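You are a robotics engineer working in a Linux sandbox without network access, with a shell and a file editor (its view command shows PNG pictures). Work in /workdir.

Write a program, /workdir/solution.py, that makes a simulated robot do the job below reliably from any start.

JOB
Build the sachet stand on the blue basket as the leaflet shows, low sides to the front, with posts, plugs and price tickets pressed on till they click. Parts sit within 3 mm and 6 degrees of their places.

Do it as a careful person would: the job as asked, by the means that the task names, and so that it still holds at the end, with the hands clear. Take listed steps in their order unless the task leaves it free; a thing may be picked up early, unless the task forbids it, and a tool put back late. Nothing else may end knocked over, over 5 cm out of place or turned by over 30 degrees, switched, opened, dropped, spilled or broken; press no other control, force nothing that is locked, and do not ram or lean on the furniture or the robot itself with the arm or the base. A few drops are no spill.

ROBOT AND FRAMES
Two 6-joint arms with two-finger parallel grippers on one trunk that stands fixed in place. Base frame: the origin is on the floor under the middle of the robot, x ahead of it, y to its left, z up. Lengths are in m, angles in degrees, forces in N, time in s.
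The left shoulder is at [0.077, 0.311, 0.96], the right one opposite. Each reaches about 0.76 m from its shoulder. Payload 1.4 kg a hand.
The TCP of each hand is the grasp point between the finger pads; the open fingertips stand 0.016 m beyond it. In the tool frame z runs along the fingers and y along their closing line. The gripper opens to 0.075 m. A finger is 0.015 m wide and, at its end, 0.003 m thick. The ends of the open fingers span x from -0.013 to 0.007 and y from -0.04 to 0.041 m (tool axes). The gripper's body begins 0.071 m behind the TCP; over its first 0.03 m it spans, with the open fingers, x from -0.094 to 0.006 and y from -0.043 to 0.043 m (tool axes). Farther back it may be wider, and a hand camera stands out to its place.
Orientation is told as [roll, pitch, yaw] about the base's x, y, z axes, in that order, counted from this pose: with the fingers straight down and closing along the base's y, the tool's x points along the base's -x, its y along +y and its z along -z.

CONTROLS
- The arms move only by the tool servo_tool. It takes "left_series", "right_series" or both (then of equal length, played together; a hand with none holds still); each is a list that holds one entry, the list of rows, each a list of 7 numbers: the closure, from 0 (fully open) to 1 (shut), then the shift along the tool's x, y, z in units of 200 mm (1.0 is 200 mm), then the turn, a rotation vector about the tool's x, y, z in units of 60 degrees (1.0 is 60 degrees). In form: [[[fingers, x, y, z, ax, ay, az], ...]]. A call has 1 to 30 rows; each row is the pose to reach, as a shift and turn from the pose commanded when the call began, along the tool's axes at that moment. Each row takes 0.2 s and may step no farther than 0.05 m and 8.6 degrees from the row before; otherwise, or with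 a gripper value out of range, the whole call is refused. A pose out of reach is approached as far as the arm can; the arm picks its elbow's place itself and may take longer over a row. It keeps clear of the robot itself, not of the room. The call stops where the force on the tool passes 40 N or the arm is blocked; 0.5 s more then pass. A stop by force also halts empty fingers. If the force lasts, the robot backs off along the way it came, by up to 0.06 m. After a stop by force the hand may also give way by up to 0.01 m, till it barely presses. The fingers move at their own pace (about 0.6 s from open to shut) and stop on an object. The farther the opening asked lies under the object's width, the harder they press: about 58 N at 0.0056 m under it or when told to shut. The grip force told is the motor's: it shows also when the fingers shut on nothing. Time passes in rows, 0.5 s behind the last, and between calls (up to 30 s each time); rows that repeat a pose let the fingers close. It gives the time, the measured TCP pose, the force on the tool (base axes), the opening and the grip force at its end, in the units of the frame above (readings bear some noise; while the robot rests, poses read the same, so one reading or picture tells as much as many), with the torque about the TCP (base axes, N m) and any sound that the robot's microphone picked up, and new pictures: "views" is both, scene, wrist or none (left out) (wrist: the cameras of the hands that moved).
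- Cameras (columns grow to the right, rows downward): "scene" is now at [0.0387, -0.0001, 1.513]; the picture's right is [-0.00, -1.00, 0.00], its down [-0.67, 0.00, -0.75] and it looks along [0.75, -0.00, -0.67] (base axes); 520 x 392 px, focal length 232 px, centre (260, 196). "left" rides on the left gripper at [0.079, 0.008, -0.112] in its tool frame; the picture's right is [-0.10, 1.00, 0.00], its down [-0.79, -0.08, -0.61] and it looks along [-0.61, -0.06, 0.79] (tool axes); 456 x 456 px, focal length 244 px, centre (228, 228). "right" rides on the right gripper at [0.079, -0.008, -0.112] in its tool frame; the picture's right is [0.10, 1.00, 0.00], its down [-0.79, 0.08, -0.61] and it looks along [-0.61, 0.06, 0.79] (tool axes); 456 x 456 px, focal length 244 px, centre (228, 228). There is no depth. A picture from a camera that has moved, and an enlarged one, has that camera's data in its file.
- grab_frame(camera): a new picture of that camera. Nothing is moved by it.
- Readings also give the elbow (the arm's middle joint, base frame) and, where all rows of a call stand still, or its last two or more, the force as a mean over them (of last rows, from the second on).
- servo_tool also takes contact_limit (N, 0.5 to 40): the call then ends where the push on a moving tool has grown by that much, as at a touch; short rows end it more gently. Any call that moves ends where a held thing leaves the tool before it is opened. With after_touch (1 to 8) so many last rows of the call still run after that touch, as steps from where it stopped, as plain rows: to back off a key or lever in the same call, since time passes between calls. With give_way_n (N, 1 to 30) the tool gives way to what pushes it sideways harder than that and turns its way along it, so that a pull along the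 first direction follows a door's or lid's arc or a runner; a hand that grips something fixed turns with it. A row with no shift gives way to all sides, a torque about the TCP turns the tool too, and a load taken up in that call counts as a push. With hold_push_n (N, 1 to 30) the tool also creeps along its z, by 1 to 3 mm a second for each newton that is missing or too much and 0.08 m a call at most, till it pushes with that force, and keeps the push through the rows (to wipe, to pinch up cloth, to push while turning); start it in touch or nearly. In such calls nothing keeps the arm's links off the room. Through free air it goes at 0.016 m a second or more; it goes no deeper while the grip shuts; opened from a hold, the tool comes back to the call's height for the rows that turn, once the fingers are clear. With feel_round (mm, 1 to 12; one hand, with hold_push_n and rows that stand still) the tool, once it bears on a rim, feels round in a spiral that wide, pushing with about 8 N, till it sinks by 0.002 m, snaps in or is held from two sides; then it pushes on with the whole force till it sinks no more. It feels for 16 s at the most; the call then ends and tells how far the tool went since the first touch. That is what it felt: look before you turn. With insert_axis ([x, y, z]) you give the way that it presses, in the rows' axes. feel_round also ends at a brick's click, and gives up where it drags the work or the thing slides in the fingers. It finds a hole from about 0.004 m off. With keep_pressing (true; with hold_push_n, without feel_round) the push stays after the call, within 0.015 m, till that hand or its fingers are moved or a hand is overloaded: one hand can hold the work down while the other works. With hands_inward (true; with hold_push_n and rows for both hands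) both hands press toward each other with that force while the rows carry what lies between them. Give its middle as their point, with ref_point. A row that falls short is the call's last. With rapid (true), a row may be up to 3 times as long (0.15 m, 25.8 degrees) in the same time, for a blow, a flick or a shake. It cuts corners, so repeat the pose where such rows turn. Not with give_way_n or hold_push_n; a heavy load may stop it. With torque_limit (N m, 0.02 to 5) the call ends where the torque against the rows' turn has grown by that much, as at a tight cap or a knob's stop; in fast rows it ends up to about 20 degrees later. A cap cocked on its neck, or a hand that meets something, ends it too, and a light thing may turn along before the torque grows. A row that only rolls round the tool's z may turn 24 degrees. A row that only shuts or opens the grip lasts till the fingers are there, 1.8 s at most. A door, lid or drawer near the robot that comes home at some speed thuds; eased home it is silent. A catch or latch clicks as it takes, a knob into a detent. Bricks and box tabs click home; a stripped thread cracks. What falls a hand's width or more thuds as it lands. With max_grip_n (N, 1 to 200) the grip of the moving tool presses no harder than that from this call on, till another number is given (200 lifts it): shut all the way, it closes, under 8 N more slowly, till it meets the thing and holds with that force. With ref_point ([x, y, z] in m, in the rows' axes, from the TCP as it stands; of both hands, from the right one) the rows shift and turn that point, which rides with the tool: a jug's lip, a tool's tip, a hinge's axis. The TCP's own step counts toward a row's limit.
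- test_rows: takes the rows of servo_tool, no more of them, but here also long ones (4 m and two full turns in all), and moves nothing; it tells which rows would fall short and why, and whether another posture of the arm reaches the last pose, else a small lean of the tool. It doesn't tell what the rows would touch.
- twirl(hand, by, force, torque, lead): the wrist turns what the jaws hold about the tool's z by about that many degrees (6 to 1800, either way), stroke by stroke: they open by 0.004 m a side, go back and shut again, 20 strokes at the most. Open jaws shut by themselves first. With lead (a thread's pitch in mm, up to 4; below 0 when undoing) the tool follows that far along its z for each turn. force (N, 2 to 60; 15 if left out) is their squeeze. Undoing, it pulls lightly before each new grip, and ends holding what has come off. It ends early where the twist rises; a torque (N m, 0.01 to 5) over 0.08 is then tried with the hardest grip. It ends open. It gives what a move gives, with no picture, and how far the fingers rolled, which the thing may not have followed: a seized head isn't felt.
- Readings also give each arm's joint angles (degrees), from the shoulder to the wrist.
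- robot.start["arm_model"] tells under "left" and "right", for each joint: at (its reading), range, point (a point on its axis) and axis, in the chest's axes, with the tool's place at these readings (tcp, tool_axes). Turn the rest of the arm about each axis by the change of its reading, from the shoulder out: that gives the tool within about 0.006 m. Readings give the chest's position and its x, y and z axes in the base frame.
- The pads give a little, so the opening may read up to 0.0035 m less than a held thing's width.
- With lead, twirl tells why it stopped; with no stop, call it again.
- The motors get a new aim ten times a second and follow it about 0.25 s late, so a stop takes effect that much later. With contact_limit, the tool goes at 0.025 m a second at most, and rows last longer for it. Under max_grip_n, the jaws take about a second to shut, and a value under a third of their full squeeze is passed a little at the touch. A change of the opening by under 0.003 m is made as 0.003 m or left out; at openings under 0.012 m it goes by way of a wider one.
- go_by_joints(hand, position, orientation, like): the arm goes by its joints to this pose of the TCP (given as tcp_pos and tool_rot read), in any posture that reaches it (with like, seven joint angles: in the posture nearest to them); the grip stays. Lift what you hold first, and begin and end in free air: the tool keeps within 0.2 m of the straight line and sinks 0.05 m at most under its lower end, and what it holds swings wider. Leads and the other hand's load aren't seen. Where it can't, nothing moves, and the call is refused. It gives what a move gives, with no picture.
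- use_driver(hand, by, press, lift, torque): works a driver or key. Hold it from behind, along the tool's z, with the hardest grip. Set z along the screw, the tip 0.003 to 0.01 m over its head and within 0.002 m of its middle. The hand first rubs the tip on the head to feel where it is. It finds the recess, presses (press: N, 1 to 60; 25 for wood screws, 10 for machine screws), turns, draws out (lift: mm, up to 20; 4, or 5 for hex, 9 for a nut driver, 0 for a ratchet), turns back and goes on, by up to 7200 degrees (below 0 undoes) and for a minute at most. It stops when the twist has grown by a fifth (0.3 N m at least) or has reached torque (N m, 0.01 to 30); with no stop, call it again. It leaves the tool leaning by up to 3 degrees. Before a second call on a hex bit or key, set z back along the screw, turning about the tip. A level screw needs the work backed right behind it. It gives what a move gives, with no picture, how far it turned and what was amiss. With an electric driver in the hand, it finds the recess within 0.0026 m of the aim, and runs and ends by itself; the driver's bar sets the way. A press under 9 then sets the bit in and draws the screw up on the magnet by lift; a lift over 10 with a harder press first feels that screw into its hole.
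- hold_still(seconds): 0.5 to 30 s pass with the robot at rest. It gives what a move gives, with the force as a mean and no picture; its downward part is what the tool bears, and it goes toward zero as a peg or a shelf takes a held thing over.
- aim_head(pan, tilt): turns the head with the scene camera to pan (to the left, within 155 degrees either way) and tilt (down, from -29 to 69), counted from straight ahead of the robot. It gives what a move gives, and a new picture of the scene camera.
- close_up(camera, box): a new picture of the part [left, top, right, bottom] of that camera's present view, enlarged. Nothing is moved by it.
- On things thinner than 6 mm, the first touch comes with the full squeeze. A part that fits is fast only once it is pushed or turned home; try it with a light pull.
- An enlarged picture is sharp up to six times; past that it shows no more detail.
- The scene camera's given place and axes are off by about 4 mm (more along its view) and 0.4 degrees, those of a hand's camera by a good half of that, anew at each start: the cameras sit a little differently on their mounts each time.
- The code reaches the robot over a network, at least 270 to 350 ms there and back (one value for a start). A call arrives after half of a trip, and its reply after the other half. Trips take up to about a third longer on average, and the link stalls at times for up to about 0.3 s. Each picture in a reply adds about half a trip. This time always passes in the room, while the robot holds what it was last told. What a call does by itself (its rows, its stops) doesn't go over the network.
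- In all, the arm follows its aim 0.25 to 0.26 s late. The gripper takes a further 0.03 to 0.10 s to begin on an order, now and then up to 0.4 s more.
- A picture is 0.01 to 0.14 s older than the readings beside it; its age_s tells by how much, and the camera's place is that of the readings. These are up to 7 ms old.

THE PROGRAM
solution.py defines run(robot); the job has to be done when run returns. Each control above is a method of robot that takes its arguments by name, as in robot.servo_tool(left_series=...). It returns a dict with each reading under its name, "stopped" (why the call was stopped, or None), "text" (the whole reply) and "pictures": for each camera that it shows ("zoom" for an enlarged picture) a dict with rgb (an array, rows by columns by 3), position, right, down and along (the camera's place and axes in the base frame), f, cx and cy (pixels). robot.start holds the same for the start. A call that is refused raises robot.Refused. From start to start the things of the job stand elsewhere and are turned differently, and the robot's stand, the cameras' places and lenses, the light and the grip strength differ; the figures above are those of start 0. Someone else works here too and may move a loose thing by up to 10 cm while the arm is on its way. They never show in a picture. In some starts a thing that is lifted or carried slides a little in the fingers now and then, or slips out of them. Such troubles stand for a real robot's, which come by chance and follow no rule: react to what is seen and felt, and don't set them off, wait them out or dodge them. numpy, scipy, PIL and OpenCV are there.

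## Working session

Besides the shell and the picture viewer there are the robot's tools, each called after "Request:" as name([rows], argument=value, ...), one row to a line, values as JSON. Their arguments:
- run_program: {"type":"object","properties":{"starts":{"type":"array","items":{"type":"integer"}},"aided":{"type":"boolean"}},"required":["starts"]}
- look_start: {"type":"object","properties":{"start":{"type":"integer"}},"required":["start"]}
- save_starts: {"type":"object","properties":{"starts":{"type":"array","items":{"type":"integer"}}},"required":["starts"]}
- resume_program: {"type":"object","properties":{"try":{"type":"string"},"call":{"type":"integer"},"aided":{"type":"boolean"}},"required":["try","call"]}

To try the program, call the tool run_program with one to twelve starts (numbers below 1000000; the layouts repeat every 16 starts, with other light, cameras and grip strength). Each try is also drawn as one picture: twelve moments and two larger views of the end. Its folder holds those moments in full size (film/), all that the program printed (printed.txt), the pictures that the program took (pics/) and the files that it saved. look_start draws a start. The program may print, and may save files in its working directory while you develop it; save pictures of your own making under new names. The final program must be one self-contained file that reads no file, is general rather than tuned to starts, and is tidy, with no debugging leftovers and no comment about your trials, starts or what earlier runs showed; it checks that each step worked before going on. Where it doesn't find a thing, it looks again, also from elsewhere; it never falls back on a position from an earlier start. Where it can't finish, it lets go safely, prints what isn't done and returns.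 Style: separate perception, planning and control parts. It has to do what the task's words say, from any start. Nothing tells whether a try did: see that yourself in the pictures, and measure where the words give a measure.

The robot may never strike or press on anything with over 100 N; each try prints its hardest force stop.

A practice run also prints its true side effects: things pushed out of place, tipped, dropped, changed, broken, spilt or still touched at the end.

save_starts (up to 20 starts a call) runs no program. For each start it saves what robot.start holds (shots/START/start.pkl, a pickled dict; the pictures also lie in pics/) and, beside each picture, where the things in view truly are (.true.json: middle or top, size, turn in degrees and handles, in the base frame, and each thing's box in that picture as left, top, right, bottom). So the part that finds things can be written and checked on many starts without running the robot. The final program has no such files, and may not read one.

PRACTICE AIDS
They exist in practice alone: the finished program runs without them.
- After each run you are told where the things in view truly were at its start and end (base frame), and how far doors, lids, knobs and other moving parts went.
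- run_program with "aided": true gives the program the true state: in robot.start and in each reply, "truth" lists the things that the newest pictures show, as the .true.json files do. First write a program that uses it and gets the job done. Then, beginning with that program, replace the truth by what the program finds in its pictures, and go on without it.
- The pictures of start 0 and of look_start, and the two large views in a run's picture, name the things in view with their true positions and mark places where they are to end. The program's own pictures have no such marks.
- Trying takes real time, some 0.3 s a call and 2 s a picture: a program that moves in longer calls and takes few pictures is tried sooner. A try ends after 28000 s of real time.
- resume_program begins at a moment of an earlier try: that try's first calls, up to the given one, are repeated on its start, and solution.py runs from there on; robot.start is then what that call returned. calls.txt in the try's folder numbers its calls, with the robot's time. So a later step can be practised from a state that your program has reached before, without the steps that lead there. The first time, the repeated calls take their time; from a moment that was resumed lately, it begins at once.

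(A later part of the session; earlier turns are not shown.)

```bash
cd /workdir && wc -l src/* && cat src/00_head.py src/10_models.py src/15_kinematics.py
```

```text
  240 src/00_head.py
  167 src/10_models.py
   54 src/15_kinematics.py
  287 src/20_perception.py
  240 src/25_eyes.py
  234 src/30_planning.py
  137 src/40_control.py
  256 src/50_job.py
 1615 total
"""Builds the three-tier sachet stand with two soft, roughly calibrated arms.

Parts of this file: geometry, models, perception, planning, control, the job.
Poses are 4x4 matrices in metres; the shapes of things are written in millimetres.
"""
import contextlib
import itertools
from collections import namedtuple
from functools import cached_property

import cv2
import numpy as np
from scipy.spatial import ConvexHull
from scipy.spatial.transform import Rotation

MM = 1e-3
DEG = np.pi / 180
TABLE_Z = 0.74
HANDS = ("left", "right")


class Trouble(Exception):
    """A step did not work."""


# ======================================================================================
# Geometry
# ======================================================================================

FINGERS_DOWN = np.diag([-1.0, 1.0, -1.0])
UP = np.array([0.0, 0.0, 1.0])


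def pose(rotation=None, position=(0, 0, 0)):
    T = np.eye(4)
    T[:3, 3] = position
    if rotation is not None:
        T[:3, :3] = rotation
    return T


def shift_mm(x=0.0, y=0.0, z=0.0):
    return pose(None, np.array([x, y, z]) * MM)


def inv(T):
    return pose(T[:3, :3].T, -T[:3, :3].T @ T[:3, 3])


def apply(T, points):
    return np.asarray(points) @ T[:3, :3].T + T[:3, 3]


def turn(axis, degrees):
    i, j = {"x": (1, 2), "y": (2, 0), "z": (0, 1)}[axis]
    R = np.eye(3)
    R[i, i] = R[j, j] = np.cos(degrees * DEG)
    R[j, i] = np.sin(degrees * DEG)
    R[i, j] = -R[j, i]
    return R


def from_vector(v):
    """Pose from (shift, rotation vector)."""
    return pose(Rotation.from_rotvec(v[3:]).as_matrix(), v[:3])


def to_vector(T):
    return np.r_[T[:3, 3], Rotation.from_matrix(T[:3, :3]).as_rotvec()]


def between(A, B, share):
    return A @ from_vector(share * to_vector(inv(A) @ B))


def unit(v):
    return v / np.maximum(np.linalg.norm(v, axis=-1, keepdims=True), 1e-12)


def on_table(x, y, yaw):
    return pose(turn("z", yaw), (x, y, TABLE_Z))


def yaw_of(T):
    return np.arctan2(T[1, 0], T[0, 0]) / DEG


def lean_of(T):
    return np.arccos(np.clip(T[2, 2], -1, 1)) / DEG


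def tool_axes(heading, tilt, roll=0.0):
    """Tool axes with the fingers tilted from straight down toward a heading."""
    return turn("z", heading) @ turn("y", -tilt) @ FINGERS_DOWN @ turn("z", roll)


def spread(mm, degrees):
    """Covariance of a pose in its own axes; each argument is one number or three."""
    return np.diag(np.r_[np.ones(3) * mm * MM, np.ones(3) * degrees * DEG] ** 2 + 1e-14)


def ball_round(points):
    centre = (points.min(0) + points.max(0)) / 2
    return centre, np.linalg.norm(points - centre, axis=1).max()


class Frame:
    """A pose that rides on a parent frame, with the solids that ride on it."""

    def __init__(self, name, solids=(), local=None, parent=None):
        self.name, self.solids, self.parent = name, list(solids), parent
        self.local = np.eye(4) if local is None else local

    @property
    def world(self):
        return self.local if self.parent is None else self.parent.world @ self.local

    @property
    def root(self):
        return self if self.parent is None else self.parent.root

    @cached_property
    def corners(self):
        return np.vstack([solid.corners for solid in self.solids])

    @cached_property
    def ball(self):
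        return ball_round(self.corners)

    @cached_property
    def skin(self):
        return surface_points(self.solids, 4 if self.ball[1] < 0.08 else 9)

    def put(self, world):
        self.local = world.copy() if self.parent is None else inv(self.parent.world) @ world

    def attach(self, parent):
        world = self.world
        self.parent = parent
        self.put(world)

    def rides_on(self, other):
        return self is other or (self.parent is not None and self.parent.rides_on(other))


class Solid:
    """A convex piece of one colour. Only `traced` pieces are exact enough to be fitted."""

    def __init__(self, corners_mm, colour, traced=True):
        self.corners = np.asarray(corners_mm, float) * MM
        self.colour, self.traced = colour, traced
        hull = ConvexHull(self.corners)
        self.planes = np.unique(np.round(hull.equations, 7), axis=0)
        self.ball = ball_round(self.corners)
        self.edges = sorted({
            tuple(sorted(np.delete(simplex, k)))
            for face, simplex in enumerate(hull.simplices)
            for k, other in enumerate(hull.neighbors[face])
            if hull.equations[face, :3] @ hull.equations[other, :3] < 0.9999})

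    def distance(self, points):
        """Lower bound of the distance of points from the solid; negative inside."""
        return (points @ self.planes[:, :3].T + self.planes[:, 3]).max(-1)

    def hit(self, eye, rays, shrink):
        """Distance along each ray to the solid (inf at a miss) and the normal there."""
        slope = rays @ self.planes[:, :3].T + 1e-13
        reach = -(self.planes[:, :3] @ eye + self.planes[:, 3] + shrink) / slope
        entries = np.where(slope < 0, reach, -np.inf)
        entry, leave = entries.max(1), np.where(slope > 0, reach, np.inf).min(1)
        return np.where((entry < leave) & (entry > 0), entry, np.inf), self.planes[entries.argmax(1), :3]

    def outline(self, eye, step):
        """Points and tangents of all lines that may show as edges from the eye."""
        return _joined([_line(self.corners[i], self.corners[j], step) for i, j in self.edges])


class Round(Solid):
    """An upright cylinder or blunt cone."""

    def __init__(self, x, y, bottom, top, colour, traced=True):
        angles = np.arange(16) * np.pi / 8
        super().__init__([(x + r * np.cos(a), y + r * np.sin(a), z) for r, z in (bottom, top) for a in angles],
                         colour, traced)
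        self.rings = [(np.array([x, y, z]) * MM, r * MM) for r, z in (bottom, top)]

    def hit(self, eye, rays, shrink):
        (c0, r0), (c1, r1) = self.rings
        start, height = eye - c0, c1[2] - c0[2]
        flare = (r1 - r0) / height
        radius = r0 - shrink + flare * start[2]
        a = rays[:, 0] ** 2 + rays[:, 1] ** 2 - (flare * rays[:, 2]) ** 2 + 1e-13
        b = rays[:, :2] @ start[:2] - flare * rays[:, 2] * radius
        c = start[:2] @ start[:2] - radius ** 2
        ends = (np.array([[shrink], [height - shrink]]) - start[2]) / (rays[:, 2] + 1e-13)
        near, far = ends.min(0), ends.max(0)
        on_end = a * near ** 2 + 2 * b * near + c <= 0
        root = b * b - a * c
        side = (-b - np.sqrt(np.abs(root))) / a
        reach = np.where(on_end, near, np.where((root > 0) & (side > near) & (side < far), side, np.inf))
        normals = unit(np.c_[unit(start[:2] + side[:, None] * rays[:, :2]), np.full(len(rays), -flare)])
        normals[on_end] = UP * np.sign(start[2])
        return np.where(reach > 0, reach, np.inf), normals

    def outline(self, eye, step):
        (c0, r0), (c1, r1) = self.rings
        lines = [_circle(centre, r, step) for centre, r in self.rings]
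        away = eye - c0
        cosine = (r0 + (r1 - r0) * away[2] / (c1[2] - c0[2])) / max(np.hypot(*away[:2]), 1e-9)
        if abs(cosine) < 1:
            for angle in np.arctan2(away[1], away[0]) + np.arccos(cosine) * np.array([-1, 1]):
                out = np.array([np.cos(angle), np.sin(angle), 0])
                lines.append(_line(c0 + r0 * out, c1 + r1 * out, step))
        return _joined(lines)


def _line(a, b, step):
    count = int(np.clip(round(np.linalg.norm(b - a) / step), 1, 40))
    return a + np.outer((np.arange(count) + 0.5) / count, b - a), np.tile(unit(b - a), (count, 1))


def _circle(centre, radius, step):
    count = int(np.clip(2 * np.pi * radius / step, 8, 48))
    a = np.arange(count) * 2 * np.pi / count
    return centre + radius * np.c_[np.cos(a), np.sin(a), 0 * a], np.c_[-np.sin(a), np.cos(a), 0 * a]


def _joined(lines):
    return tuple(np.vstack(column) for column in zip(*lines))


def box(xs, ys, zs, colour, traced=True):
    return Solid(list(itertools.product(xs, ys, zs)), colour, traced)


def lathe(profile, colour, x=0.0, y=0.0):
    """Round pieces from a profile of (radius, height) points."""
    return [Round(x, y, a, b, colour) for a, b in zip(profile, profile[1:]) if b[1] > a[1]]


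# ======================================================================================
# Models. Origins lie in the middle of a thing's foot; x points to its back, y to its left.
# ======================================================================================

TIERS = ("blue", "red", "green")
CORNERS = {"rear left": (60, 95), "rear right": (60, -95), "front left": (-60, 95), "front right": (-60, -95)}
RIM = 44.0
LOW_RIM = 30.0
FLOOR = 4.0
PEG = 13.0
TIER = 100.0
CLIP = 14.0
TICKET_LEFT = 45.0


def both(half):
    return -half, half


def basket(colour):
    solids = [box(both(61.5), both(96.5), (0, FLOOR), colour)]
    for xs, ys, top in (((58.5, 61.5), both(85), RIM), ((-61.5, -58.5), both(85), LOW_RIM),
                        (both(50), (93.5, 96.5), RIM), (both(50), (-96.5, -93.5), RIM)):
        solids += [box(xs, ys, (FLOOR, 8), colour), box(xs, ys, (8, top - 6), colour, False),
                   box(xs, ys, (top - 6, top), colour)]
    for x, y in CORNERS.values():
        solids += lathe([(11, 0), (11, RIM)], colour, x, y)
    return solids


def post(colour):
    return lathe([(4, 0), (6, 2), (6, PEG), (9, PEG), (9, 69), (4.7, 69), (4.7, 77), (2.7, 81)], colour)


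def plug():
    return lathe([(4, 0), (6, 2), (6, PEG), (11, PEG), (11, 26.2), (8, 31.2)], "white")


def ticket(colour):
    return [box(both(4.8), both(19), (CLIP, 34), colour), box((-5.1, -4), both(17), (16, 32), "white"),
            *(box((k * 1.8, k * 4.8), both(19), (0.15, CLIP), colour) for k in both(1))]


def divider():
    return [box(both(57.5), both(1.5), (0, 30), "white"), box(both(24), both(1.5), (30, 52), "white")]


def header():
    legs = [lathe([(3, 0), (5, 3), (5, PEG), (8, PEG), (8, 63), (5.5, 65.3)], "yellow", 0, y) for y in both(95)]
    return legs[0] + legs[1] + [box(both(1.8), both(88), (21, 62), "yellow")]


def post_rack():
    return [box(both(42), both(82), (0, 21), "wood")]


def ticket_rack():
    return [box(both(20), both(85), (0, 11.2), "wood"), box(both(1.3), both(82), (11.2, 23.3), "wood")]


def divider_rack():
    rails = [box(both(40), (y + side * 2, y + side * 8), (8, 20), "wood") for y in (-40, 0, 40) for side in (-1, 1)]
    return [box(both(45), both(60), (0, 8), "wood")] + rails


def plug_rack():
    return [box(both(22), both(42), (0, 21), "wood")]


def header_rack():
    return [box(both(16), both(112), (0, 21), "wood")]


def finger(side):
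    """One finger in the tool's axes, with its pad in the plane y = 0."""
    cuts = [(12.3, -3.3, -0.8, 1.8), (0, -16.6, -0.2, 3.9), (-15, -30.7, 0.7, 6.8), (-35, -51.2, 2.5, 15.3),
            (-44, -68, 3, 21), (-50, -95, 3, 22), (-58, -95, 3, 22)]
    rings = [[(x, side * y, z) for x in (7.7, back) for y in (inner, outer)] for z, back, inner, outer in cuts]
    return [Solid(a + b, "dark", traced=k < 3) for k, (a, b) in enumerate(zip(rings, rings[1:]))]


def palm():
    """The gripper behind its fingers, in the tool's axes."""
    return [box((-95, 7), both(48), (-72, -54), "dark", False), box((-94, 6), both(43), (-86, -72), "dark", False),
            Round(-44, 0, (31, -200), (31, -86), "dark", False), box((-15, 72), both(8), (-125, -117), "dark", False)]


def camera_case():
    return [box(both(11), both(11), (-22, -1), "dark", False)]


def arm_links():
    """Upper arm, forearm and wrist, each in the axes of the joint that moves it."""
    return [[box(both(40), both(42), (-40, 300), "dark", False)],
            [Round(-60, 0, (34, 0), (34, 280), "dark", False), box((-95, 40), both(42), (-40, 110), "dark", False)],
            [box(both(40), both(38), (-30, 105), "dark", False), box((-105, 0), both(32), (40, 105), "dark", False)]]


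def surface_points(solids, spacing_mm):
    """Points spread over the faces of solids."""
    step, points = spacing_mm * MM, []
    for solid in solids:
        for a, b, c in solid.corners[ConvexHull(solid.corners).simplices]:
            count = int(np.linalg.norm([a - b, b - c, c - a], axis=1).max() / step) + 1
            i, j = np.triu_indices(count + 1)
            points.append((np.outer(i, a) + np.outer(j - i, b) + np.outer(count - j, c)) / count)
    points = np.vstack([solid.corners for solid in solids] + points)
    return points[np.unique(np.floor(points / step), axis=0, return_index=True)[1]]


# How each kind of part is handled: the width where it is held and the opening that goes round it,
# how far the fingers reach down it, how deep it goes in, where it goes in and how closely it has
# to be aimed, the height of the face that takes a push if it has to click (all mm), its weight (N)
# and the turn (degrees) after which it looks the same. Baskets are slid by corners or pillars.
Kind = namedtuple("Kind", "width opening overlap depth feet within shoulder weight symmetry")
KINDS = {
    "basket": Kind(3, 20, 28, 12, list(CORNERS.values()), 1.3, None, 1.4, 360),
    "post": Kind(18, 32, 42, PEG, [(0, 0)], 1.1, 69, 0.1, 10),
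    "plug": Kind(22, 36, 17, PEG, [(0, 0)], 1.1, 31, 0.1, 10),
    "ticket": Kind(38, 51, 17, 14, [(0, -19), (0, 19)], 0.7, 34, 0.1, 360),
    "divider": Kind(3, 20, 22, 26, [(-57, 0), (57, 0)], 0.8, None, 0.15, 180),
    "header": Kind(16, 28, 22, PEG, [(0, -95), (0, 95)], 1.5, None, 0.55, 360),
    "corner": Kind(22, 36, 26, 0, [], 0, None, 0, 10),
    "pillar": Kind(18, 32, 26, 0, [], 0, None, 0, 10),
}


class Thing(Frame):
    """A part or a rack. `doubt` is the covariance of its pose on what carries it."""

    def __init__(self, kind, solids, parent=None, at=(0, 0, 0)):
        self.kind, self.colour = kind, solids[0].colour
        super().__init__(kind if self.colour == "wood" else f"{self.colour} {kind}", solids, shift_mm(*at), parent)
        self.doubt = spread(0.1, 0.1)


class Bench:
    """The kit on the table: three baskets and five racks with their parts."""

    def __init__(self):
        self.baskets = {colour: Thing("basket", basket(colour)) for colour in TIERS}
        self.stand = self.baskets["blue"]
        racks = [Thing("header rack", header_rack()), Thing("post rack", post_rack()),
                 Thing("ticket rack", ticket_rack()), Thing("divider rack", divider_rack()),
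                 Thing("plug rack", plug_rack())]
        self.things = [*self.baskets.values(), *racks, Thing("header", header(), racks[0], (0, 0, 8))]
        self.things += [Thing("post", post(colour), racks[1], (x, y, 8))
                        for x, colour in ((-22, "blue"), (22, "red")) for y in (-60, -20, 20, 60)]
        self.things += [Thing("ticket", ticket(colour), racks[2], (0, y, 12))
                        for y, colour in ((-58, "blue"), (0, "green"), (58, "red"))]
        self.things += [Thing("divider", divider(), racks[3], (0, y, 8)) for y in (-40, 0, 40)]
        self.things += [Thing("plug", plug(), racks[4], (0, y, 8)) for y in both(22)]

    def loose(self):
        return [thing for thing in self.things if thing.parent is None]

    def group(self, *frames):
        return [thing for thing in self.things if any(thing.rides_on(frame) for frame in frames)]

    def handles(self, basket):
        """The round pieces at a basket's front by which it can be slid: its posts, or else its corners."""
        posts = any(thing.kind == "post" and thing.parent is basket for thing in self.things)
        kind, height = ("pillar", 62) if posts else ("corner", 36)
        shape = lathe([(KINDS[kind].width / 2, z) for z in both(8)], basket.colour)
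        return [Thing(kind, shape, basket, (-60, y, height)) for y in both(95)]


# ======================================================================================
# The arm. Joints: heading, shoulder, elbow, wrist pitch, wrist yaw, roll (radians).
# ======================================================================================

ARM_BASE = {"left": np.array([0.06, 0.3, 0.96]), "right": np.array([0.06, -0.3, 0.96])}
JOINT_AXES = "zyyyxz"
LINKS = np.array([[20, 0, 0], [0, 0, 264], [-60, 0, 245], [0, 0, 74], [0, 0, 0], [44, 0, 166.6]]) * MM
LEVERS = np.array([1.0, 1.0, 0.7, 0.35, 0.3, 0.3])
JOINT_RANGE = np.array([[-140, 140], [-88, 118], [14, 175], [-88, 88], [-88, 88], [-118, 118]]) * DEG


def chain(hand, q):
    """Poses of the six joints and of the tool."""
    poses = [pose(None, ARM_BASE[hand])]
    for axis, angle, link in zip(JOINT_AXES, q, LINKS):
        poses[-1] = poses[-1] @ pose(turn(axis, angle / DEG))
        poses.append(poses[-1] @ pose(None, link))
    return poses


def forward(hand, q):
    return chain(hand, q)[-1]


def jacobian(hand, q):
    """Motion of the tool along and about its own axes per joint."""
    *joints, tool = chain(hand, q)
    local = np.array([inv(tool) @ T for T in joints])
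    axes = np.array([T[:3, "xyz".index(axis)] for T, axis in zip(local, JOINT_AXES)])
    return np.c_[np.cross(local[:, :3, 3], axes), axes].T


def inverse(hand, T):
    """Joint angles for a tool pose; out of reach, those of the straight arm."""
    wrist = T[:3, 3] - T[:3, :3] @ LINKS[5] - ARM_BASE[hand]
    heading = np.arctan2(wrist[1], wrist[0])
    R = turn("z", -heading / DEG) @ T[:3, :3]
    pitch = np.arctan2(R[0, 2], R[2, 2]) % (2 * np.pi)
    out = np.hypot(*wrist[:2]) - LINKS[0, 0] - LINKS[3, 2] * np.sin(pitch)
    up = wrist[2] - LINKS[3, 2] * np.cos(pitch)
    upper, fore = LINKS[1, 2], np.linalg.norm(LINKS[2])
    cosine = np.clip((out ** 2 + up ** 2 - upper ** 2 - fore ** 2) / (2 * upper * fore), -1, 1)
    bend = np.arccos(cosine)
    shoulder = np.arctan2(out, up) - np.arctan2(fore * np.sin(bend), upper + fore * cosine)
    elbow = bend - np.arctan2(LINKS[2, 0], LINKS[2, 2])
    return np.array([heading, shoulder, elbow, pitch - shoulder - elbow,
                     -np.arcsin(np.clip(R[1, 2], -1, 1)), np.arctan2(R[1, 0], R[1, 1])])


def joint_room(q):
    """Degrees to the nearest joint limit; a straight elbow counts as one."""
    return min((q - JOINT_RANGE[:, 0]).min(), (JOINT_RANGE[:, 1] - q).min()) / DEG
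```

```bash
cd /workdir && cat src/20_perception.py
```

```text
# ======================================================================================
# Perception: the models' edges are matched with the edges in the pictures.
# ======================================================================================

COLOURS = ("blue", "red", "green", "yellow", "wood", "dark", "white", "plain")
BLUE, RED, GREEN, YELLOW, WOOD, DARK, WHITE, PLAIN = range(8)
TABLE_RGB = np.array([150.0, 137.0, 108.0])


def ramp(value, low, high):
    return np.clip((value - low) / (high - low), 0, 1)


def colour_fits(rgb):
    """How well white-balanced colours fit each of COLOURS, from 0 to 1, along a new first axis."""
    total = rgb.sum(-1)
    r, g, b = np.moveaxis(rgb, -1, 0) / (total + 20)
    brightest = rgb.max(-1)
    blue = ramp(b - r, 0.10, 0.25)
    red = ramp(r - g, 0.22, 0.38)
    green = ramp(g - np.maximum(r, b), 0.08, 0.20)
    warm = ramp(r - g, 0.03, 0.07) * (1 - red)
    wood = ramp(r - b, 0.17, 0.25) * warm * ramp(brightest, 30, 45)
    yellow = ramp(g - b, 0.27, 0.35) * warm * ramp(brightest, 55, 85)
    grey = 1 - np.maximum.reduce([blue, red, green, ramp(r - b, 0.24, 0.36) * warm])
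    dark = ramp(brightest, 75, 45) * grey
    white = ramp(r - b, 0.24, 0.15) * ramp(brightest, 50, 75) * grey
    plain = ramp(brightest, 35, 55) * grey
    return np.array([blue, red, green, yellow, wood, dark, white, plain], np.float32)


def camera_pose(picture):
    axes = np.column_stack([picture["right"], picture["down"], picture["along"]])
    return pose(Rotation.from_matrix(axes).as_matrix(), picture["position"])


def passing(eye, rays, centre, radius):
    """Indices of the rays that pass through a ball."""
    offset = centre - eye
    clear = offset @ offset - radius ** 2
    return np.flatnonzero(rays @ offset > (np.sqrt(clear) if clear > 0 else -np.inf))


class View:
    """A picture and the frame of the camera that took it."""

    def __init__(self, picture, camera, gain):
        self.rgb = (np.asarray(picture["rgb"]) * gain).astype(np.float32)
        self.camera, self.f = camera, picture["f"]
        self.centre = np.array([picture["cx"], picture["cy"]]) - 0.5
        self.size = np.array(self.rgb.shape[1::-1])
        self._maps = {}

    def project(self, points):
        local = apply(inv(self.camera.world), points)
        depth = local[..., 2]
        return self.centre + self.f * local[..., :2] / np.maximum(depth, 1e-3)[..., None], depth

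    def rays(self, pixels):
        local = np.c_[(pixels - self.centre) / self.f, np.ones(len(pixels))]
        return unit(local) @ self.camera.world[:3, :3].T

    def shows(self, pixels, border=0):
        return np.all((pixels >= border) & (pixels <= self.size - 1 - border), axis=-1)

    def share_shown(self, body):
        pixels, depth = self.project(apply(body.world, body.skin[::3]))
        return np.mean(self.shows(pixels) & (depth > 0.02))

    def sample(self, pixels):
        return cv2.remap(self.rgb, pixels.astype(np.float32), None, cv2.INTER_CUBIC, borderMode=cv2.BORDER_REPLICATE)

    def lookup(self, colours, pixels, blur):
        """Blurred fit of the given colours at the given pixels."""
        if 0 not in self._maps:
            self._maps[0] = colour_fits(cv2.GaussianBlur(self.rgb, (0, 0), 0.6))
        if blur not in self._maps:
            self._maps[blur] = np.array([cv2.GaussianBlur(m, (0, 0), blur) for m in self._maps[0]])
        at = np.clip(pixels + 0.5, 0, self.size - 1).astype(np.int32)
        return self._maps[blur][colours, at[..., 1], at[..., 0]]

    def cast(self, pixels, scene, shrink=0.0):
        """What the models put at these pixels: range, colour, normal and whether it is traced."""
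        rays, eye = self.rays(pixels), self.camera.world[:3, 3]
        reach, colours = np.full(len(rays), np.inf), np.full(len(rays), PLAIN)
        normals, traced = np.zeros_like(rays), np.ones(len(rays), bool)
        for body in scene:
            T = body.world
            start, local = (eye - T[:3, 3]) @ T[:3, :3], rays @ T[:3, :3]
            if not len(passing(start, local, *body.ball)):
                continue
            for solid in body.solids:
                near = passing(start, local, *solid.ball)
                if len(near):
                    found, normal = solid.hit(start, local[near], shrink)
                    closer = found < reach[near]
                    near = near[closer]
                    reach[near], normals[near] = found[closer], normal[closer] @ T[:3, :3].T
                    colours[near], traced[near] = COLOURS.index(solid.colour), solid.traced
        return reach, colours, normals, traced


class Edges:
    """The edge points of one body that a view should show, with what lies on their two sides."""

    def __init__(self, view, body, scene, spacing=6.0):
        self.view, self.body = view, body
        T, eye = body.world, view.camera.world[:3, 3]
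        start = apply(inv(T), eye)
        points, tangents = _joined([
            s.outline(start, spacing * np.linalg.norm(s.ball[0] - start) / view.f) for s in body.solids if s.traced])
        pixels, depth = view.project(apply(T, points))
        keep = np.flatnonzero(view.shows(pixels, 4) & (depth > 0.025))
        reach = view.cast(pixels[keep], scene, 0.05 * MM)[0]
        keep = keep[reach > np.linalg.norm(points[keep] - start, axis=1)]
        points, pixels = points[keep], pixels[keep]
        along = unit(view.project(apply(T, points + 1e-5 * tangents[keep]))[0] - pixels)
        across = along[:, ::-1] * [1, -1]
        probes = pixels + np.array([-2.2, -0.15, 0.15, 2.2])[:, None, None] * across
        reach, colours, normals, traced = (
            a.reshape(4, len(pixels), *a.shape[1:]) for a in view.cast(probes.reshape(-1, 2), scene))
        rise = normals[2, :, 2] - normals[1, :, 2]
        clean = (colours[0] == colours[1]) & (colours[2] == colours[3])
        clean &= ~((colours == DARK) & ~traced).any(0)
        shaded = (np.abs(rise) > 0.6) & traced.all(0) & (colours[1] != DARK)
        shaded &= (np.abs(normals[0, :, 2] - normals[1, :, 2]) + np.abs(normals[3, :, 2] - normals[2, :, 2])) < 0.2
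        keep = clean & ((colours[1] != colours[2]) | shaded)
        self.points, self.pixels, self.across = points[keep], pixels[keep], across[keep]
        self.sides, self.solid_sides, self.rise = colours[1:3, keep], traced[1:3, keep], np.sign(rise[keep])

    def __len__(self):
        return len(self.points)

    def motion(self, frames):
        """Pixel motion (n, 2, 6 per frame) as each frame moves along and about its own axes."""
        camera = self.view.camera
        points = apply(self.body.world, self.points)
        x, y, z = apply(inv(camera.world), points).T
        one, zero = np.ones_like(x), np.zeros_like(x)
        lens = np.array([[one, zero, -x / z], [zero, one, -y / z]]) * self.view.f / z
        lens = lens.transpose(2, 0, 1) @ camera.world[:3, :3].T
        blocks = []
        for frame in frames:
            T = frame.world
            shift = (self.body.rides_on(frame) - camera.rides_on(frame)) * lens @ T[:3, :3]
            blocks += [shift, np.cross(apply(inv(T), points)[:, None], shift)]
        return np.concatenate(blocks, axis=2)

    def candidates(self, span, count=5):
        """Offsets across each edge point at which the picture has a fitting edge, and their merit."""
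        steps = np.arange(-np.ceil(span) - 4, np.ceil(span) + 4.1, 0.5)
        line = self.pixels[:, None] + steps[:, None] * self.across[:, None]
        along = self.across[:, None, ::-1] * [1, -1]
        profile = sum(self.view.sample(line + k * along) for k in (-1, 0, 1)) / 3
        profile = cv2.GaussianBlur(np.maximum(profile, 0), (7, 1), 1.1)
        slope = np.gradient(profile, axis=1) * 2
        strength = np.linalg.norm(slope, axis=2)
        fits, rows = colour_fits(profile), np.arange(len(self))
        merit = np.ones_like(strength)
        for colours, solid, offset in zip(self.sides, self.solid_sides, (4, -4)):
            fit = np.maximum(fits[colours, rows], fits[PLAIN] * ~solid[:, None])
            merit *= np.roll(fit, offset, axis=1)
        key = self.sides.min(0)
        step = np.roll(fits[key, rows], 4, axis=1) - np.roll(fits[key, rows], -4, axis=1)
        step *= np.where(key == self.sides[0], 1, -1)[:, None]
        shaded = self.sides[0] == self.sides[1]
        merit[shaded] *= 0.6 * (slope[shaded].sum(2) * self.rise[shaded, None] > 0)
        coloured = ~shaded & (key < WHITE) & (self.sides.max(0) != WOOD)
        merit[coloured] *= ramp(step[coloured], 0.1, 0.5)
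        peak = (strength > np.roll(strength, 1, axis=1)) & (strength >= np.roll(strength, -1, axis=1))
        merit *= peak * ramp(strength, 2.0, 9.0) * (np.abs(steps) <= span + 1)
        merit *= strength / (cv2.dilate(strength, np.ones((1, 11), np.uint8)) + 1e-6)
        best = np.clip(np.argsort(-merit, axis=1)[:, :count], 1, len(steps) - 2)
        before, at, after = (strength[rows[:, None], best + k] for k in (-1, 0, 1))
        fine = np.clip(0.25 * (after - before) / np.maximum(2 * at - before - after, 1e-6), -0.25, 0.25)
        return steps[best] + fine, merit[rows[:, None], best]


class Fit:
    """Moves frames so that the bodies' edges lie on those in the views.

    `loose` maps each frame that may move to the covariance of its present pose. Afterwards
    `covariance` holds what is left of it, and `support` tells how well a body was seen.
    """

    def __init__(self, views, bodies, scene, loose):
        self.views, self.bodies, self.scene = views, bodies, scene
        self.frames = list(loose)
        self.anchors = [frame.local.copy() for frame in self.frames]
        self.prior = np.zeros((6 * len(loose),) * 2)
        for k, covariance in enumerate(loose.values()):
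            self.prior[6 * k:6 * k + 6, 6 * k:6 * k + 6] = covariance
        self.posterior = self.prior
        self.matches = []

    def run(self, search=True):
        if search:
            self.search()
        for span in (9.0, 4.0, 2.5):
            self.refine(span)
        return self

    def covariance(self, frame):
        k = 6 * self.frames.index(frame)
        return self.posterior[k:k + 6, k:k + 6]

    def support(self, *bodies):
        """The share of the bodies' expected edge points that were found, and how many were expected."""
        found = np.concatenate([[]] + [hits for edges, hits in self.matches if not bodies or edges.body in bodies])
        return found.sum() / max(len(found), 1), len(found)

    def misses(self, *bodies):
        """Whether the views speak against the bodies being where they are thought to be."""
        share, expected = self.support(*bodies)
        return (0.55 - share) * expected > 16

    def undo(self):
        for frame, anchor in zip(self.frames, self.anchors):
            frame.local = anchor.copy()

    def _edges(self, spacing):
        found = [Edges(view, body, self.scene, spacing)
                 for view in self.views for body in self.bodies if view.share_shown(body)]
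        return [edges for edges in found if len(edges)]

    def _offset(self):
        return np.concatenate([to_vector(inv(a) @ f.local) for a, f in zip(self.anchors, self.frames)])

    def _move(self, change):
        for frame, v in zip(self.frames, change.reshape(-1, 6)):
            frame.local = frame.local @ from_vector(v)

    def search(self, trials=900):
        """Coarse alignment: random poses are scored by the colours on both sides of the edges."""
        random = np.random.default_rng(0)
        groups = [(e, np.flatnonzero((e.sides[0] != e.sides[1]) & (e.sides.min(0) < WHITE))) for e in self._edges(8.0)]
        thin = 1 + sum(len(rows) for _, rows in groups) // 300
        groups = [(e, rows[::thin], e.motion(self.frames)[rows[::thin]]) for e, rows in groups if len(rows)]
        if not groups:
            return
        root = np.linalg.cholesky(self.prior)
        motion = np.concatenate([m for _, _, m in groups]).reshape(-1, len(root)) @ root
        _, gains, modes = np.linalg.svd(motion / np.sqrt(len(motion) / 2), full_matrices=False)
        gains, modes = gains[gains > 1.5], modes[gains > 1.5] @ root.T
        if not len(gains):
            return
        cloud = random.normal(size=(3 * trials, len(gains))) * random.uniform(0.3, 1.5, (3 * trials, 1))
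        for blur in (8, 4, 4, 2, 2)[0 if gains[0] > 12 else 2:]:
            score, count = 0.0, 0
            for edges, rows, moves in groups:
                at = edges.pixels[rows] + (cloud @ (moves @ modes.T).reshape(-1, len(gains)).T).reshape(-1, len(rows), 2)
                key = edges.sides[:, rows].min(0)
                out = edges.across[rows] * np.where(key == edges.sides[0, rows], blur, -blur)[:, None]
                score = score + (edges.view.lookup(key, at - out, blur) - edges.view.lookup(key, at + out, blur)).sum(1)
                count += len(rows)
            best = cloud[np.argsort(0.002 * (cloud ** 2).sum(1) - score / count)[:trials // 30]]
            jitter = random.normal(size=(trials, len(gains))) * np.minimum(0.45 * blur / gains, 0.5)
            cloud = np.vstack([best, np.repeat(best, 30, axis=0) + jitter])
        self._move(best[0] @ modes)

    def refine(self, span):
        """Robust least squares on the edges found within `span` pixels."""
        groups = self._edges(6.0)
        self.matches = []
        if not groups:
            return
        offsets, merit = (np.vstack(column) for column in zip(*(e.candidates(span) for e in groups)))
        J = np.vstack([np.einsum("ni,nij->nj", e.across, e.motion(self.frames)) for e in groups])
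        floor = np.concatenate([
            np.hypot(0.45, 0.12 * MM * e.view.f / e.view.project(apply(e.body.world, e.points))[1]) for e in groups])
        stiffness, offset = np.linalg.inv(self.prior), self._offset()
        change = np.zeros(len(offset))
        for width in np.geomspace(span / 2, 0.3, 12):
            sigma = np.hypot(width, floor)
            miss = (offsets - (J @ change)[:, None]) / sigma[:, None]
            belief = merit * np.exp(-0.5 * miss ** 2)
            total = belief.sum(1)
            weight = total / (total + 0.15) / (2 * sigma) ** 2
            wanted = (belief * offsets).sum(1) / (total + 1e-12)
            information = J.T @ (weight[:, None] * J) + stiffness
            change = np.linalg.solve(information, J.T @ (weight * wanted) - stiffness @ offset)
        self._move(change)
        self.posterior = np.linalg.inv(information)
        hits = ((np.abs(miss) < 2.2) & (merit > 0.08)).any(1)
        self.matches = list(zip(groups, np.split(hits, np.cumsum([len(e) for e in groups])[:-1])))
```

```bash
cd /workdir && cat src/25_eyes.py
```

```text
def likely_places(view, thing, bodies, known):
    """Poses on the table at which a thing's colours fit the view, the best first."""
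    grid = np.mgrid[0.34:0.96:0.01, -0.62:0.62:0.01].reshape(2, -1).T
    grid = np.c_[grid, np.full(len(grid), TABLE_Z + 12 * MM)]
    pixels = view.project(grid)[0]
    amount = view.lookup(COLOURS.index(thing.colour), pixels, 8) * view.shows(pixels)
    amount *= np.isinf(view.cast(pixels, known)[0])
    shifts = np.c_[np.mgrid[-48:49:4, -60:61:4].reshape(2, -1).T * MM, np.zeros(25 * 31)]
    yaws = range(-90, 90, 12) if thing.kind == "plug rack" else range(-50, 51, 10)
    found = []
    while amount.max() > 0.2 and len(found) < 10 * len(yaws):
        seed = grid[amount.argmax()]
        amount[np.linalg.norm(grid - seed, axis=1) < 0.07] = 0
        moves = view.project(seed + shifts)[0] - view.project(seed)[0]
        for yaw in yaws:
            thing.put(on_table(*seed[:2], yaw))
            outline = view.project(np.vstack([apply(body.world, body.corners) for body in bodies]))[0]
            (left, top), (right, bottom) = outline.min(0) - 6, outline.max(0) + 6
            window = np.mgrid[left:right:34j, top:bottom:22j].reshape(2, -1).T
            colours = view.cast(window, bodies)[1]
            overlaps = [np.zeros(len(moves))]
            for colour in np.unique(colours[colours < WHITE]):
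                seen = view.lookup(colour, window + moves[:, None], 1)
                shared = seen @ (colours == colour)
                overlaps.append(shared / (seen.sum(1) + np.sum(colours == colour) - shared))
            score = np.mean(overlaps, axis=0)
            found.append((score.max(), *(seed + shifts[score.argmax()])[:2], yaw))
    return [on_table(*place[1:]) for place in sorted(found, reverse=True)[:4]]


def white_balance(picture, camera, scene):
    """Gains that give the bare table in a picture its known colour."""
    view = View(picture, camera, 1.0)
    grid = np.mgrid[0.42:0.8:0.01, -0.5:0.5:0.01].reshape(2, -1).T
    pixels, depth = view.project(np.c_[grid, np.full(len(grid), TABLE_Z)])
    pixels = pixels[view.shows(pixels) & (depth > 0.05)]
    rgb = view.sample(pixels[None, np.isinf(view.cast(pixels, scene)[0])])[0]
    rgb = rgb[np.argsort(rgb.min(1))[int(0.45 * len(rgb)):int(0.9 * len(rgb))]]
    gain = TABLE_RGB / np.median(rgb, axis=0)
    return gain / np.sqrt(gain.mean())


def read_pose(reply, side):
    rotation = Rotation.from_euler("xyz", reply[side + "_tool_rot"], degrees=True).as_matrix()
    return pose(rotation @ FINGERS_DOWN, reply[side + "_tcp_pos"])


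class Hand(Frame):
    """Where a hand truly is: its readings, corrected by a Kalman filter that learns from pictures.

    The filter's state holds an offset and a slope for each joint, the sag of the three joints
    that bear the arm, and shifts of the base and of the tool.
    """

    SIGMA = np.r_[np.full(6, 2.5 * DEG), np.full(6, 0.012), np.full(3, 1.5 * DEG), np.array([8, 8, 2, 1, 1, 1]) * MM]
    WANDER = np.array([0.2, 0.25, 0.3, 0.4, 0.4, 0.4]) * DEG
    MIDDLE = np.array([0, 40, 80, 20, 0, 0]) * DEG

    def __init__(self, side, reply):
        super().__init__(side, palm())
        self.side = side
        self.mount = inv(read_pose(reply, side)) @ camera_pose(reply["pictures"][side])
        self.camera = Frame("camera", camera_case(), self.mount, self)
        self.fingers = [Frame("finger", finger(k), parent=self) for k in both(1)]
        self.links = [Frame("link", solids) for solids in arm_links()]
        self.bodies = [self, self.camera, *self.fingers, *self.links]
        self.grip = Frame("grip", parent=self)
        self.state, self.covariance = np.zeros(len(self.SIGMA)), np.diag(self.SIGMA ** 2)
        self.gain = np.ones(3)
        self.feel(reply)
        self.seen_at = self.q

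    def feel(self, reply):
        self.q = inverse(self.side, read_pose(reply, self.side))
        self.width = reply[self.side + "_grip_width"]
        self._place()

    def pose_at(self, q):
        T = forward(self.side, q + self._terms(q) @ self.state[:15])
        return pose(None, self.state[15:18]) @ T @ pose(None, self.state[18:])

    def joints_for(self, T):
        """The readings at which the hand truly has this pose."""
        true = inverse(self.side, pose(None, -self.state[15:18]) @ T @ pose(None, -self.state[18:]))
        return true - self._terms(true - self.state[:6]) @ self.state[:15]

    def doubt(self):
        """Covariance of the present pose; it grows with the way gone since the last look."""
        way = np.linalg.norm(self.q - self.seen_at) / (40 * DEG)
        self.covariance[:6, :6] += np.diag(self.WANDER ** 2) * np.clip(way, 0.1, 1.0)
        self.seen_at = self.q
        return self._effect() @ self.covariance @ self._effect().T

    def learn(self, left_over):
        """Takes in the pose to which a fit has moved this frame, with its covariance."""
        effect = self._effect()
        before = effect @ self.covariance @ effect.T
        gain = self.covariance @ effect.T @ np.linalg.inv(before)
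        for _ in range(3):
            self.state += gain @ to_vector(inv(self.pose_at(self.q)) @ self.local)
        self.covariance -= gain @ (before - left_over) @ gain.T
        self._place()

    def _terms(self, q):
        levers = np.sin(np.cumsum(q[1:4])) * [0.26, 0.25, 0.2]
        return np.c_[np.eye(6), np.diag(q - self.MIDDLE), np.eye(6)[:, 1:4] * np.cumsum(levers[::-1])[::-1]]

    def _effect(self):
        shifts = np.r_[np.c_[self.pose_at(self.q)[:3, :3].T, np.eye(3)], np.zeros((3, 6))]
        return np.c_[jacobian(self.side, self.q) @ self._terms(self.q), shifts]

    def _place(self):
        self.local = self.pose_at(self.q)
        for link, T in zip(self.links, chain(self.side, self.q + self.state[:6])[1:]):
            link.local = T
        for jaw, k in zip(self.fingers, both(1)):
            jaw.local = pose(None, (0, k * self.width / 2, 0))


class Eyes:
    """Takes the pictures and keeps the bench and the hands in agreement with them."""

    HEAD_AIMS = ((-5, 52), (-22, 55), (12, 49))
    SETTLING = spread([1.0, 1.0, 0.05], [0.03, 0.03, 0.5])

    def __init__(self, robot, bench, hands):
        self.robot, self.bench, self.hands = robot, bench, hands
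        self.head = Frame("head")
        self.camera = Frame("scene camera", parent=self.head)
        self.camera_doubt = spread([4, 4, 7], 0.5)
        self.whole, self.gain = None, None
        self.missing = set(bench.loose())
        self.unsure = False

    def arms(self):
        return [body for hand in self.hands for body in hand.bodies]

    def known(self):
        return [thing for thing in self.bench.things if thing.root not in self.missing]

    def scene(self):
        return self.known() + self.arms()

    def aim(self, pan, tilt):
        self.whole = self.robot.aim_head(pan=pan, tilt=tilt)["pictures"]["scene"]
        self.head.local = camera_pose(self.whole)
        self.gain = white_balance(self.whole, self.camera, self.arms())

    def scene_view(self, point, zoom):
        picture = self._close_up("scene", View(self.whole, self.camera, 1.0), point, zoom)
        self.head.local = camera_pose(picture)
        return View(picture, self.camera, self.gain)

    def hand_view(self, hand, whole=None, point=None, zoom=None):
        if whole is None:
            picture = self.robot.grab_frame(camera=hand.side)["pictures"][hand.side]
        else:
            picture = self._close_up(hand.side, whole, point, zoom)
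        return View(picture, hand.camera, hand.gain)

    def _close_up(self, camera, whole, point, zoom):
        half = whole.size / zoom / 2
        centre = np.clip(whole.project(np.asarray(point))[0], half, whole.size - half)
        window = np.round(np.r_[centre - half, centre + half]).astype(int).tolist()
        return self.robot.close_up(camera=camera, box=window)["pictures"]["zoom"]

    def survey(self):
        """Finds all loose things with the head's camera, turning the head for those that it misses."""
        self.missing, self.unsure = set(self.bench.loose()), False
        for pan, tilt in self.HEAD_AIMS:
            self.aim(pan, tilt)
            overview, views = self.scene_view((0.62, 0.009 * pan, TABLE_Z), 410 / self.whole["f"]), []
            for anew, thing in itertools.product((False, True), self.bench.loose()):
                if thing in self.missing and self._find(thing, overview, views, anew):
                    self.missing.remove(thing)
            found = [thing for thing in self.bench.loose() if thing not in self.missing]
            loose = {thing: spread([5, 5, 0], [0, 0, 2]) for thing in found}
            Fit(views, self.known(), self.scene(), {self.camera: self.camera_doubt, **loose}).run(False)
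            self.camera_doubt = spread(0.3, 0.03)
            for thing in found:
                thing.doubt = self.SETTLING
            if not self.missing:
                break
        if (pan, tilt) != self.HEAD_AIMS[0]:
            self.aim(*self.HEAD_AIMS[0])

    def _find(self, thing, overview, views, anew):
        """Looks for a thing where it was last seen or, `anew`, wherever its colours show."""
        bodies, was = self.bench.group(thing), thing.world
        places = [was] if overview.share_shown(thing) and was[2, 3] else []
        best = (0.0, was)
        for place in (likely_places(overview, thing, bodies, self.scene()) if anew else []) + places:
            thing.put(place)
            if not any(view.share_shown(thing) == 1 for view in views):
                views.append(self.scene_view(place[:3, 3], 4))
            view = max(views, key=lambda v: v.share_shown(thing))
            fit = Fit([view], bodies, bodies + self.scene(), {thing: spread([6, 6, 4], [0.3, 0.3, 6])}).run()
            best = max(best, (fit.support()[0], thing.world), key=lambda sighting: sighting[0])
            if best[0] > 0.75:
                break
        if best[0] < (0.5 if anew else 0.75):
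            thing.put(was)
            return False
        eye, seen = self.camera.world[:3, 3], best[1][:3, 3]
        thing.put(on_table(*(eye + (seen - eye) * (eye[2] - TABLE_Z) / (eye[2] - seen[2]))[:2], yaw_of(best[1])))
        return True

    def meet(self, hand):
        """First look through a hand's camera: its colours, its mount and the hand's true pose."""
        picture = self.robot.grab_frame(camera=hand.side)["pictures"][hand.side]
        hand.gain = white_balance(picture, hand.camera, self.scene())
        view = View(picture, hand.camera, hand.gain)
        doubt = hand.doubt()
        for _ in range(3):
            fit = Fit([view], self.known(), self.scene(), {hand: doubt}).run()
            if fit.support()[0] > 0.65:
                loose = {hand: doubt, hand.camera: spread([2, 2, 3], 0.25)}
                fit = Fit([view], self.known() + hand.fingers, self.scene(), loose).run(False).run(False)
                hand.learn(fit.covariance(hand) + spread(1, 0.2))
                return True
        return False

    def look(self, hand, views, wanted=(), slack=None, search=True):
        """Fits a hand, the loose things in view and the frames in `slack`; `wanted` things have to show."""
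        shown = [thing for thing in self.known() if any(view.share_shown(thing) for view in views)]
        roots = [thing for thing in self.bench.loose() if any(body.root is thing for body in shown)]
        loose = {hand: hand.doubt(), **{thing: thing.doubt + self.SETTLING for thing in roots}, **(slack or {})}
        fit = Fit(views, shown, self.scene(), loose).run(search)
        strays = [thing for thing in roots if fit.misses(*self.bench.group(thing))]
        for thing in wanted:
            if fit.misses(thing) or thing.root in strays:
                fit.undo()
                raise Trouble(f"the {thing.name} is not where it was")
        self.unsure |= bool(strays)
        hand.learn(fit.covariance(hand))
        for thing in roots:
            thing.doubt = fit.covariance(thing)
        return fit
```

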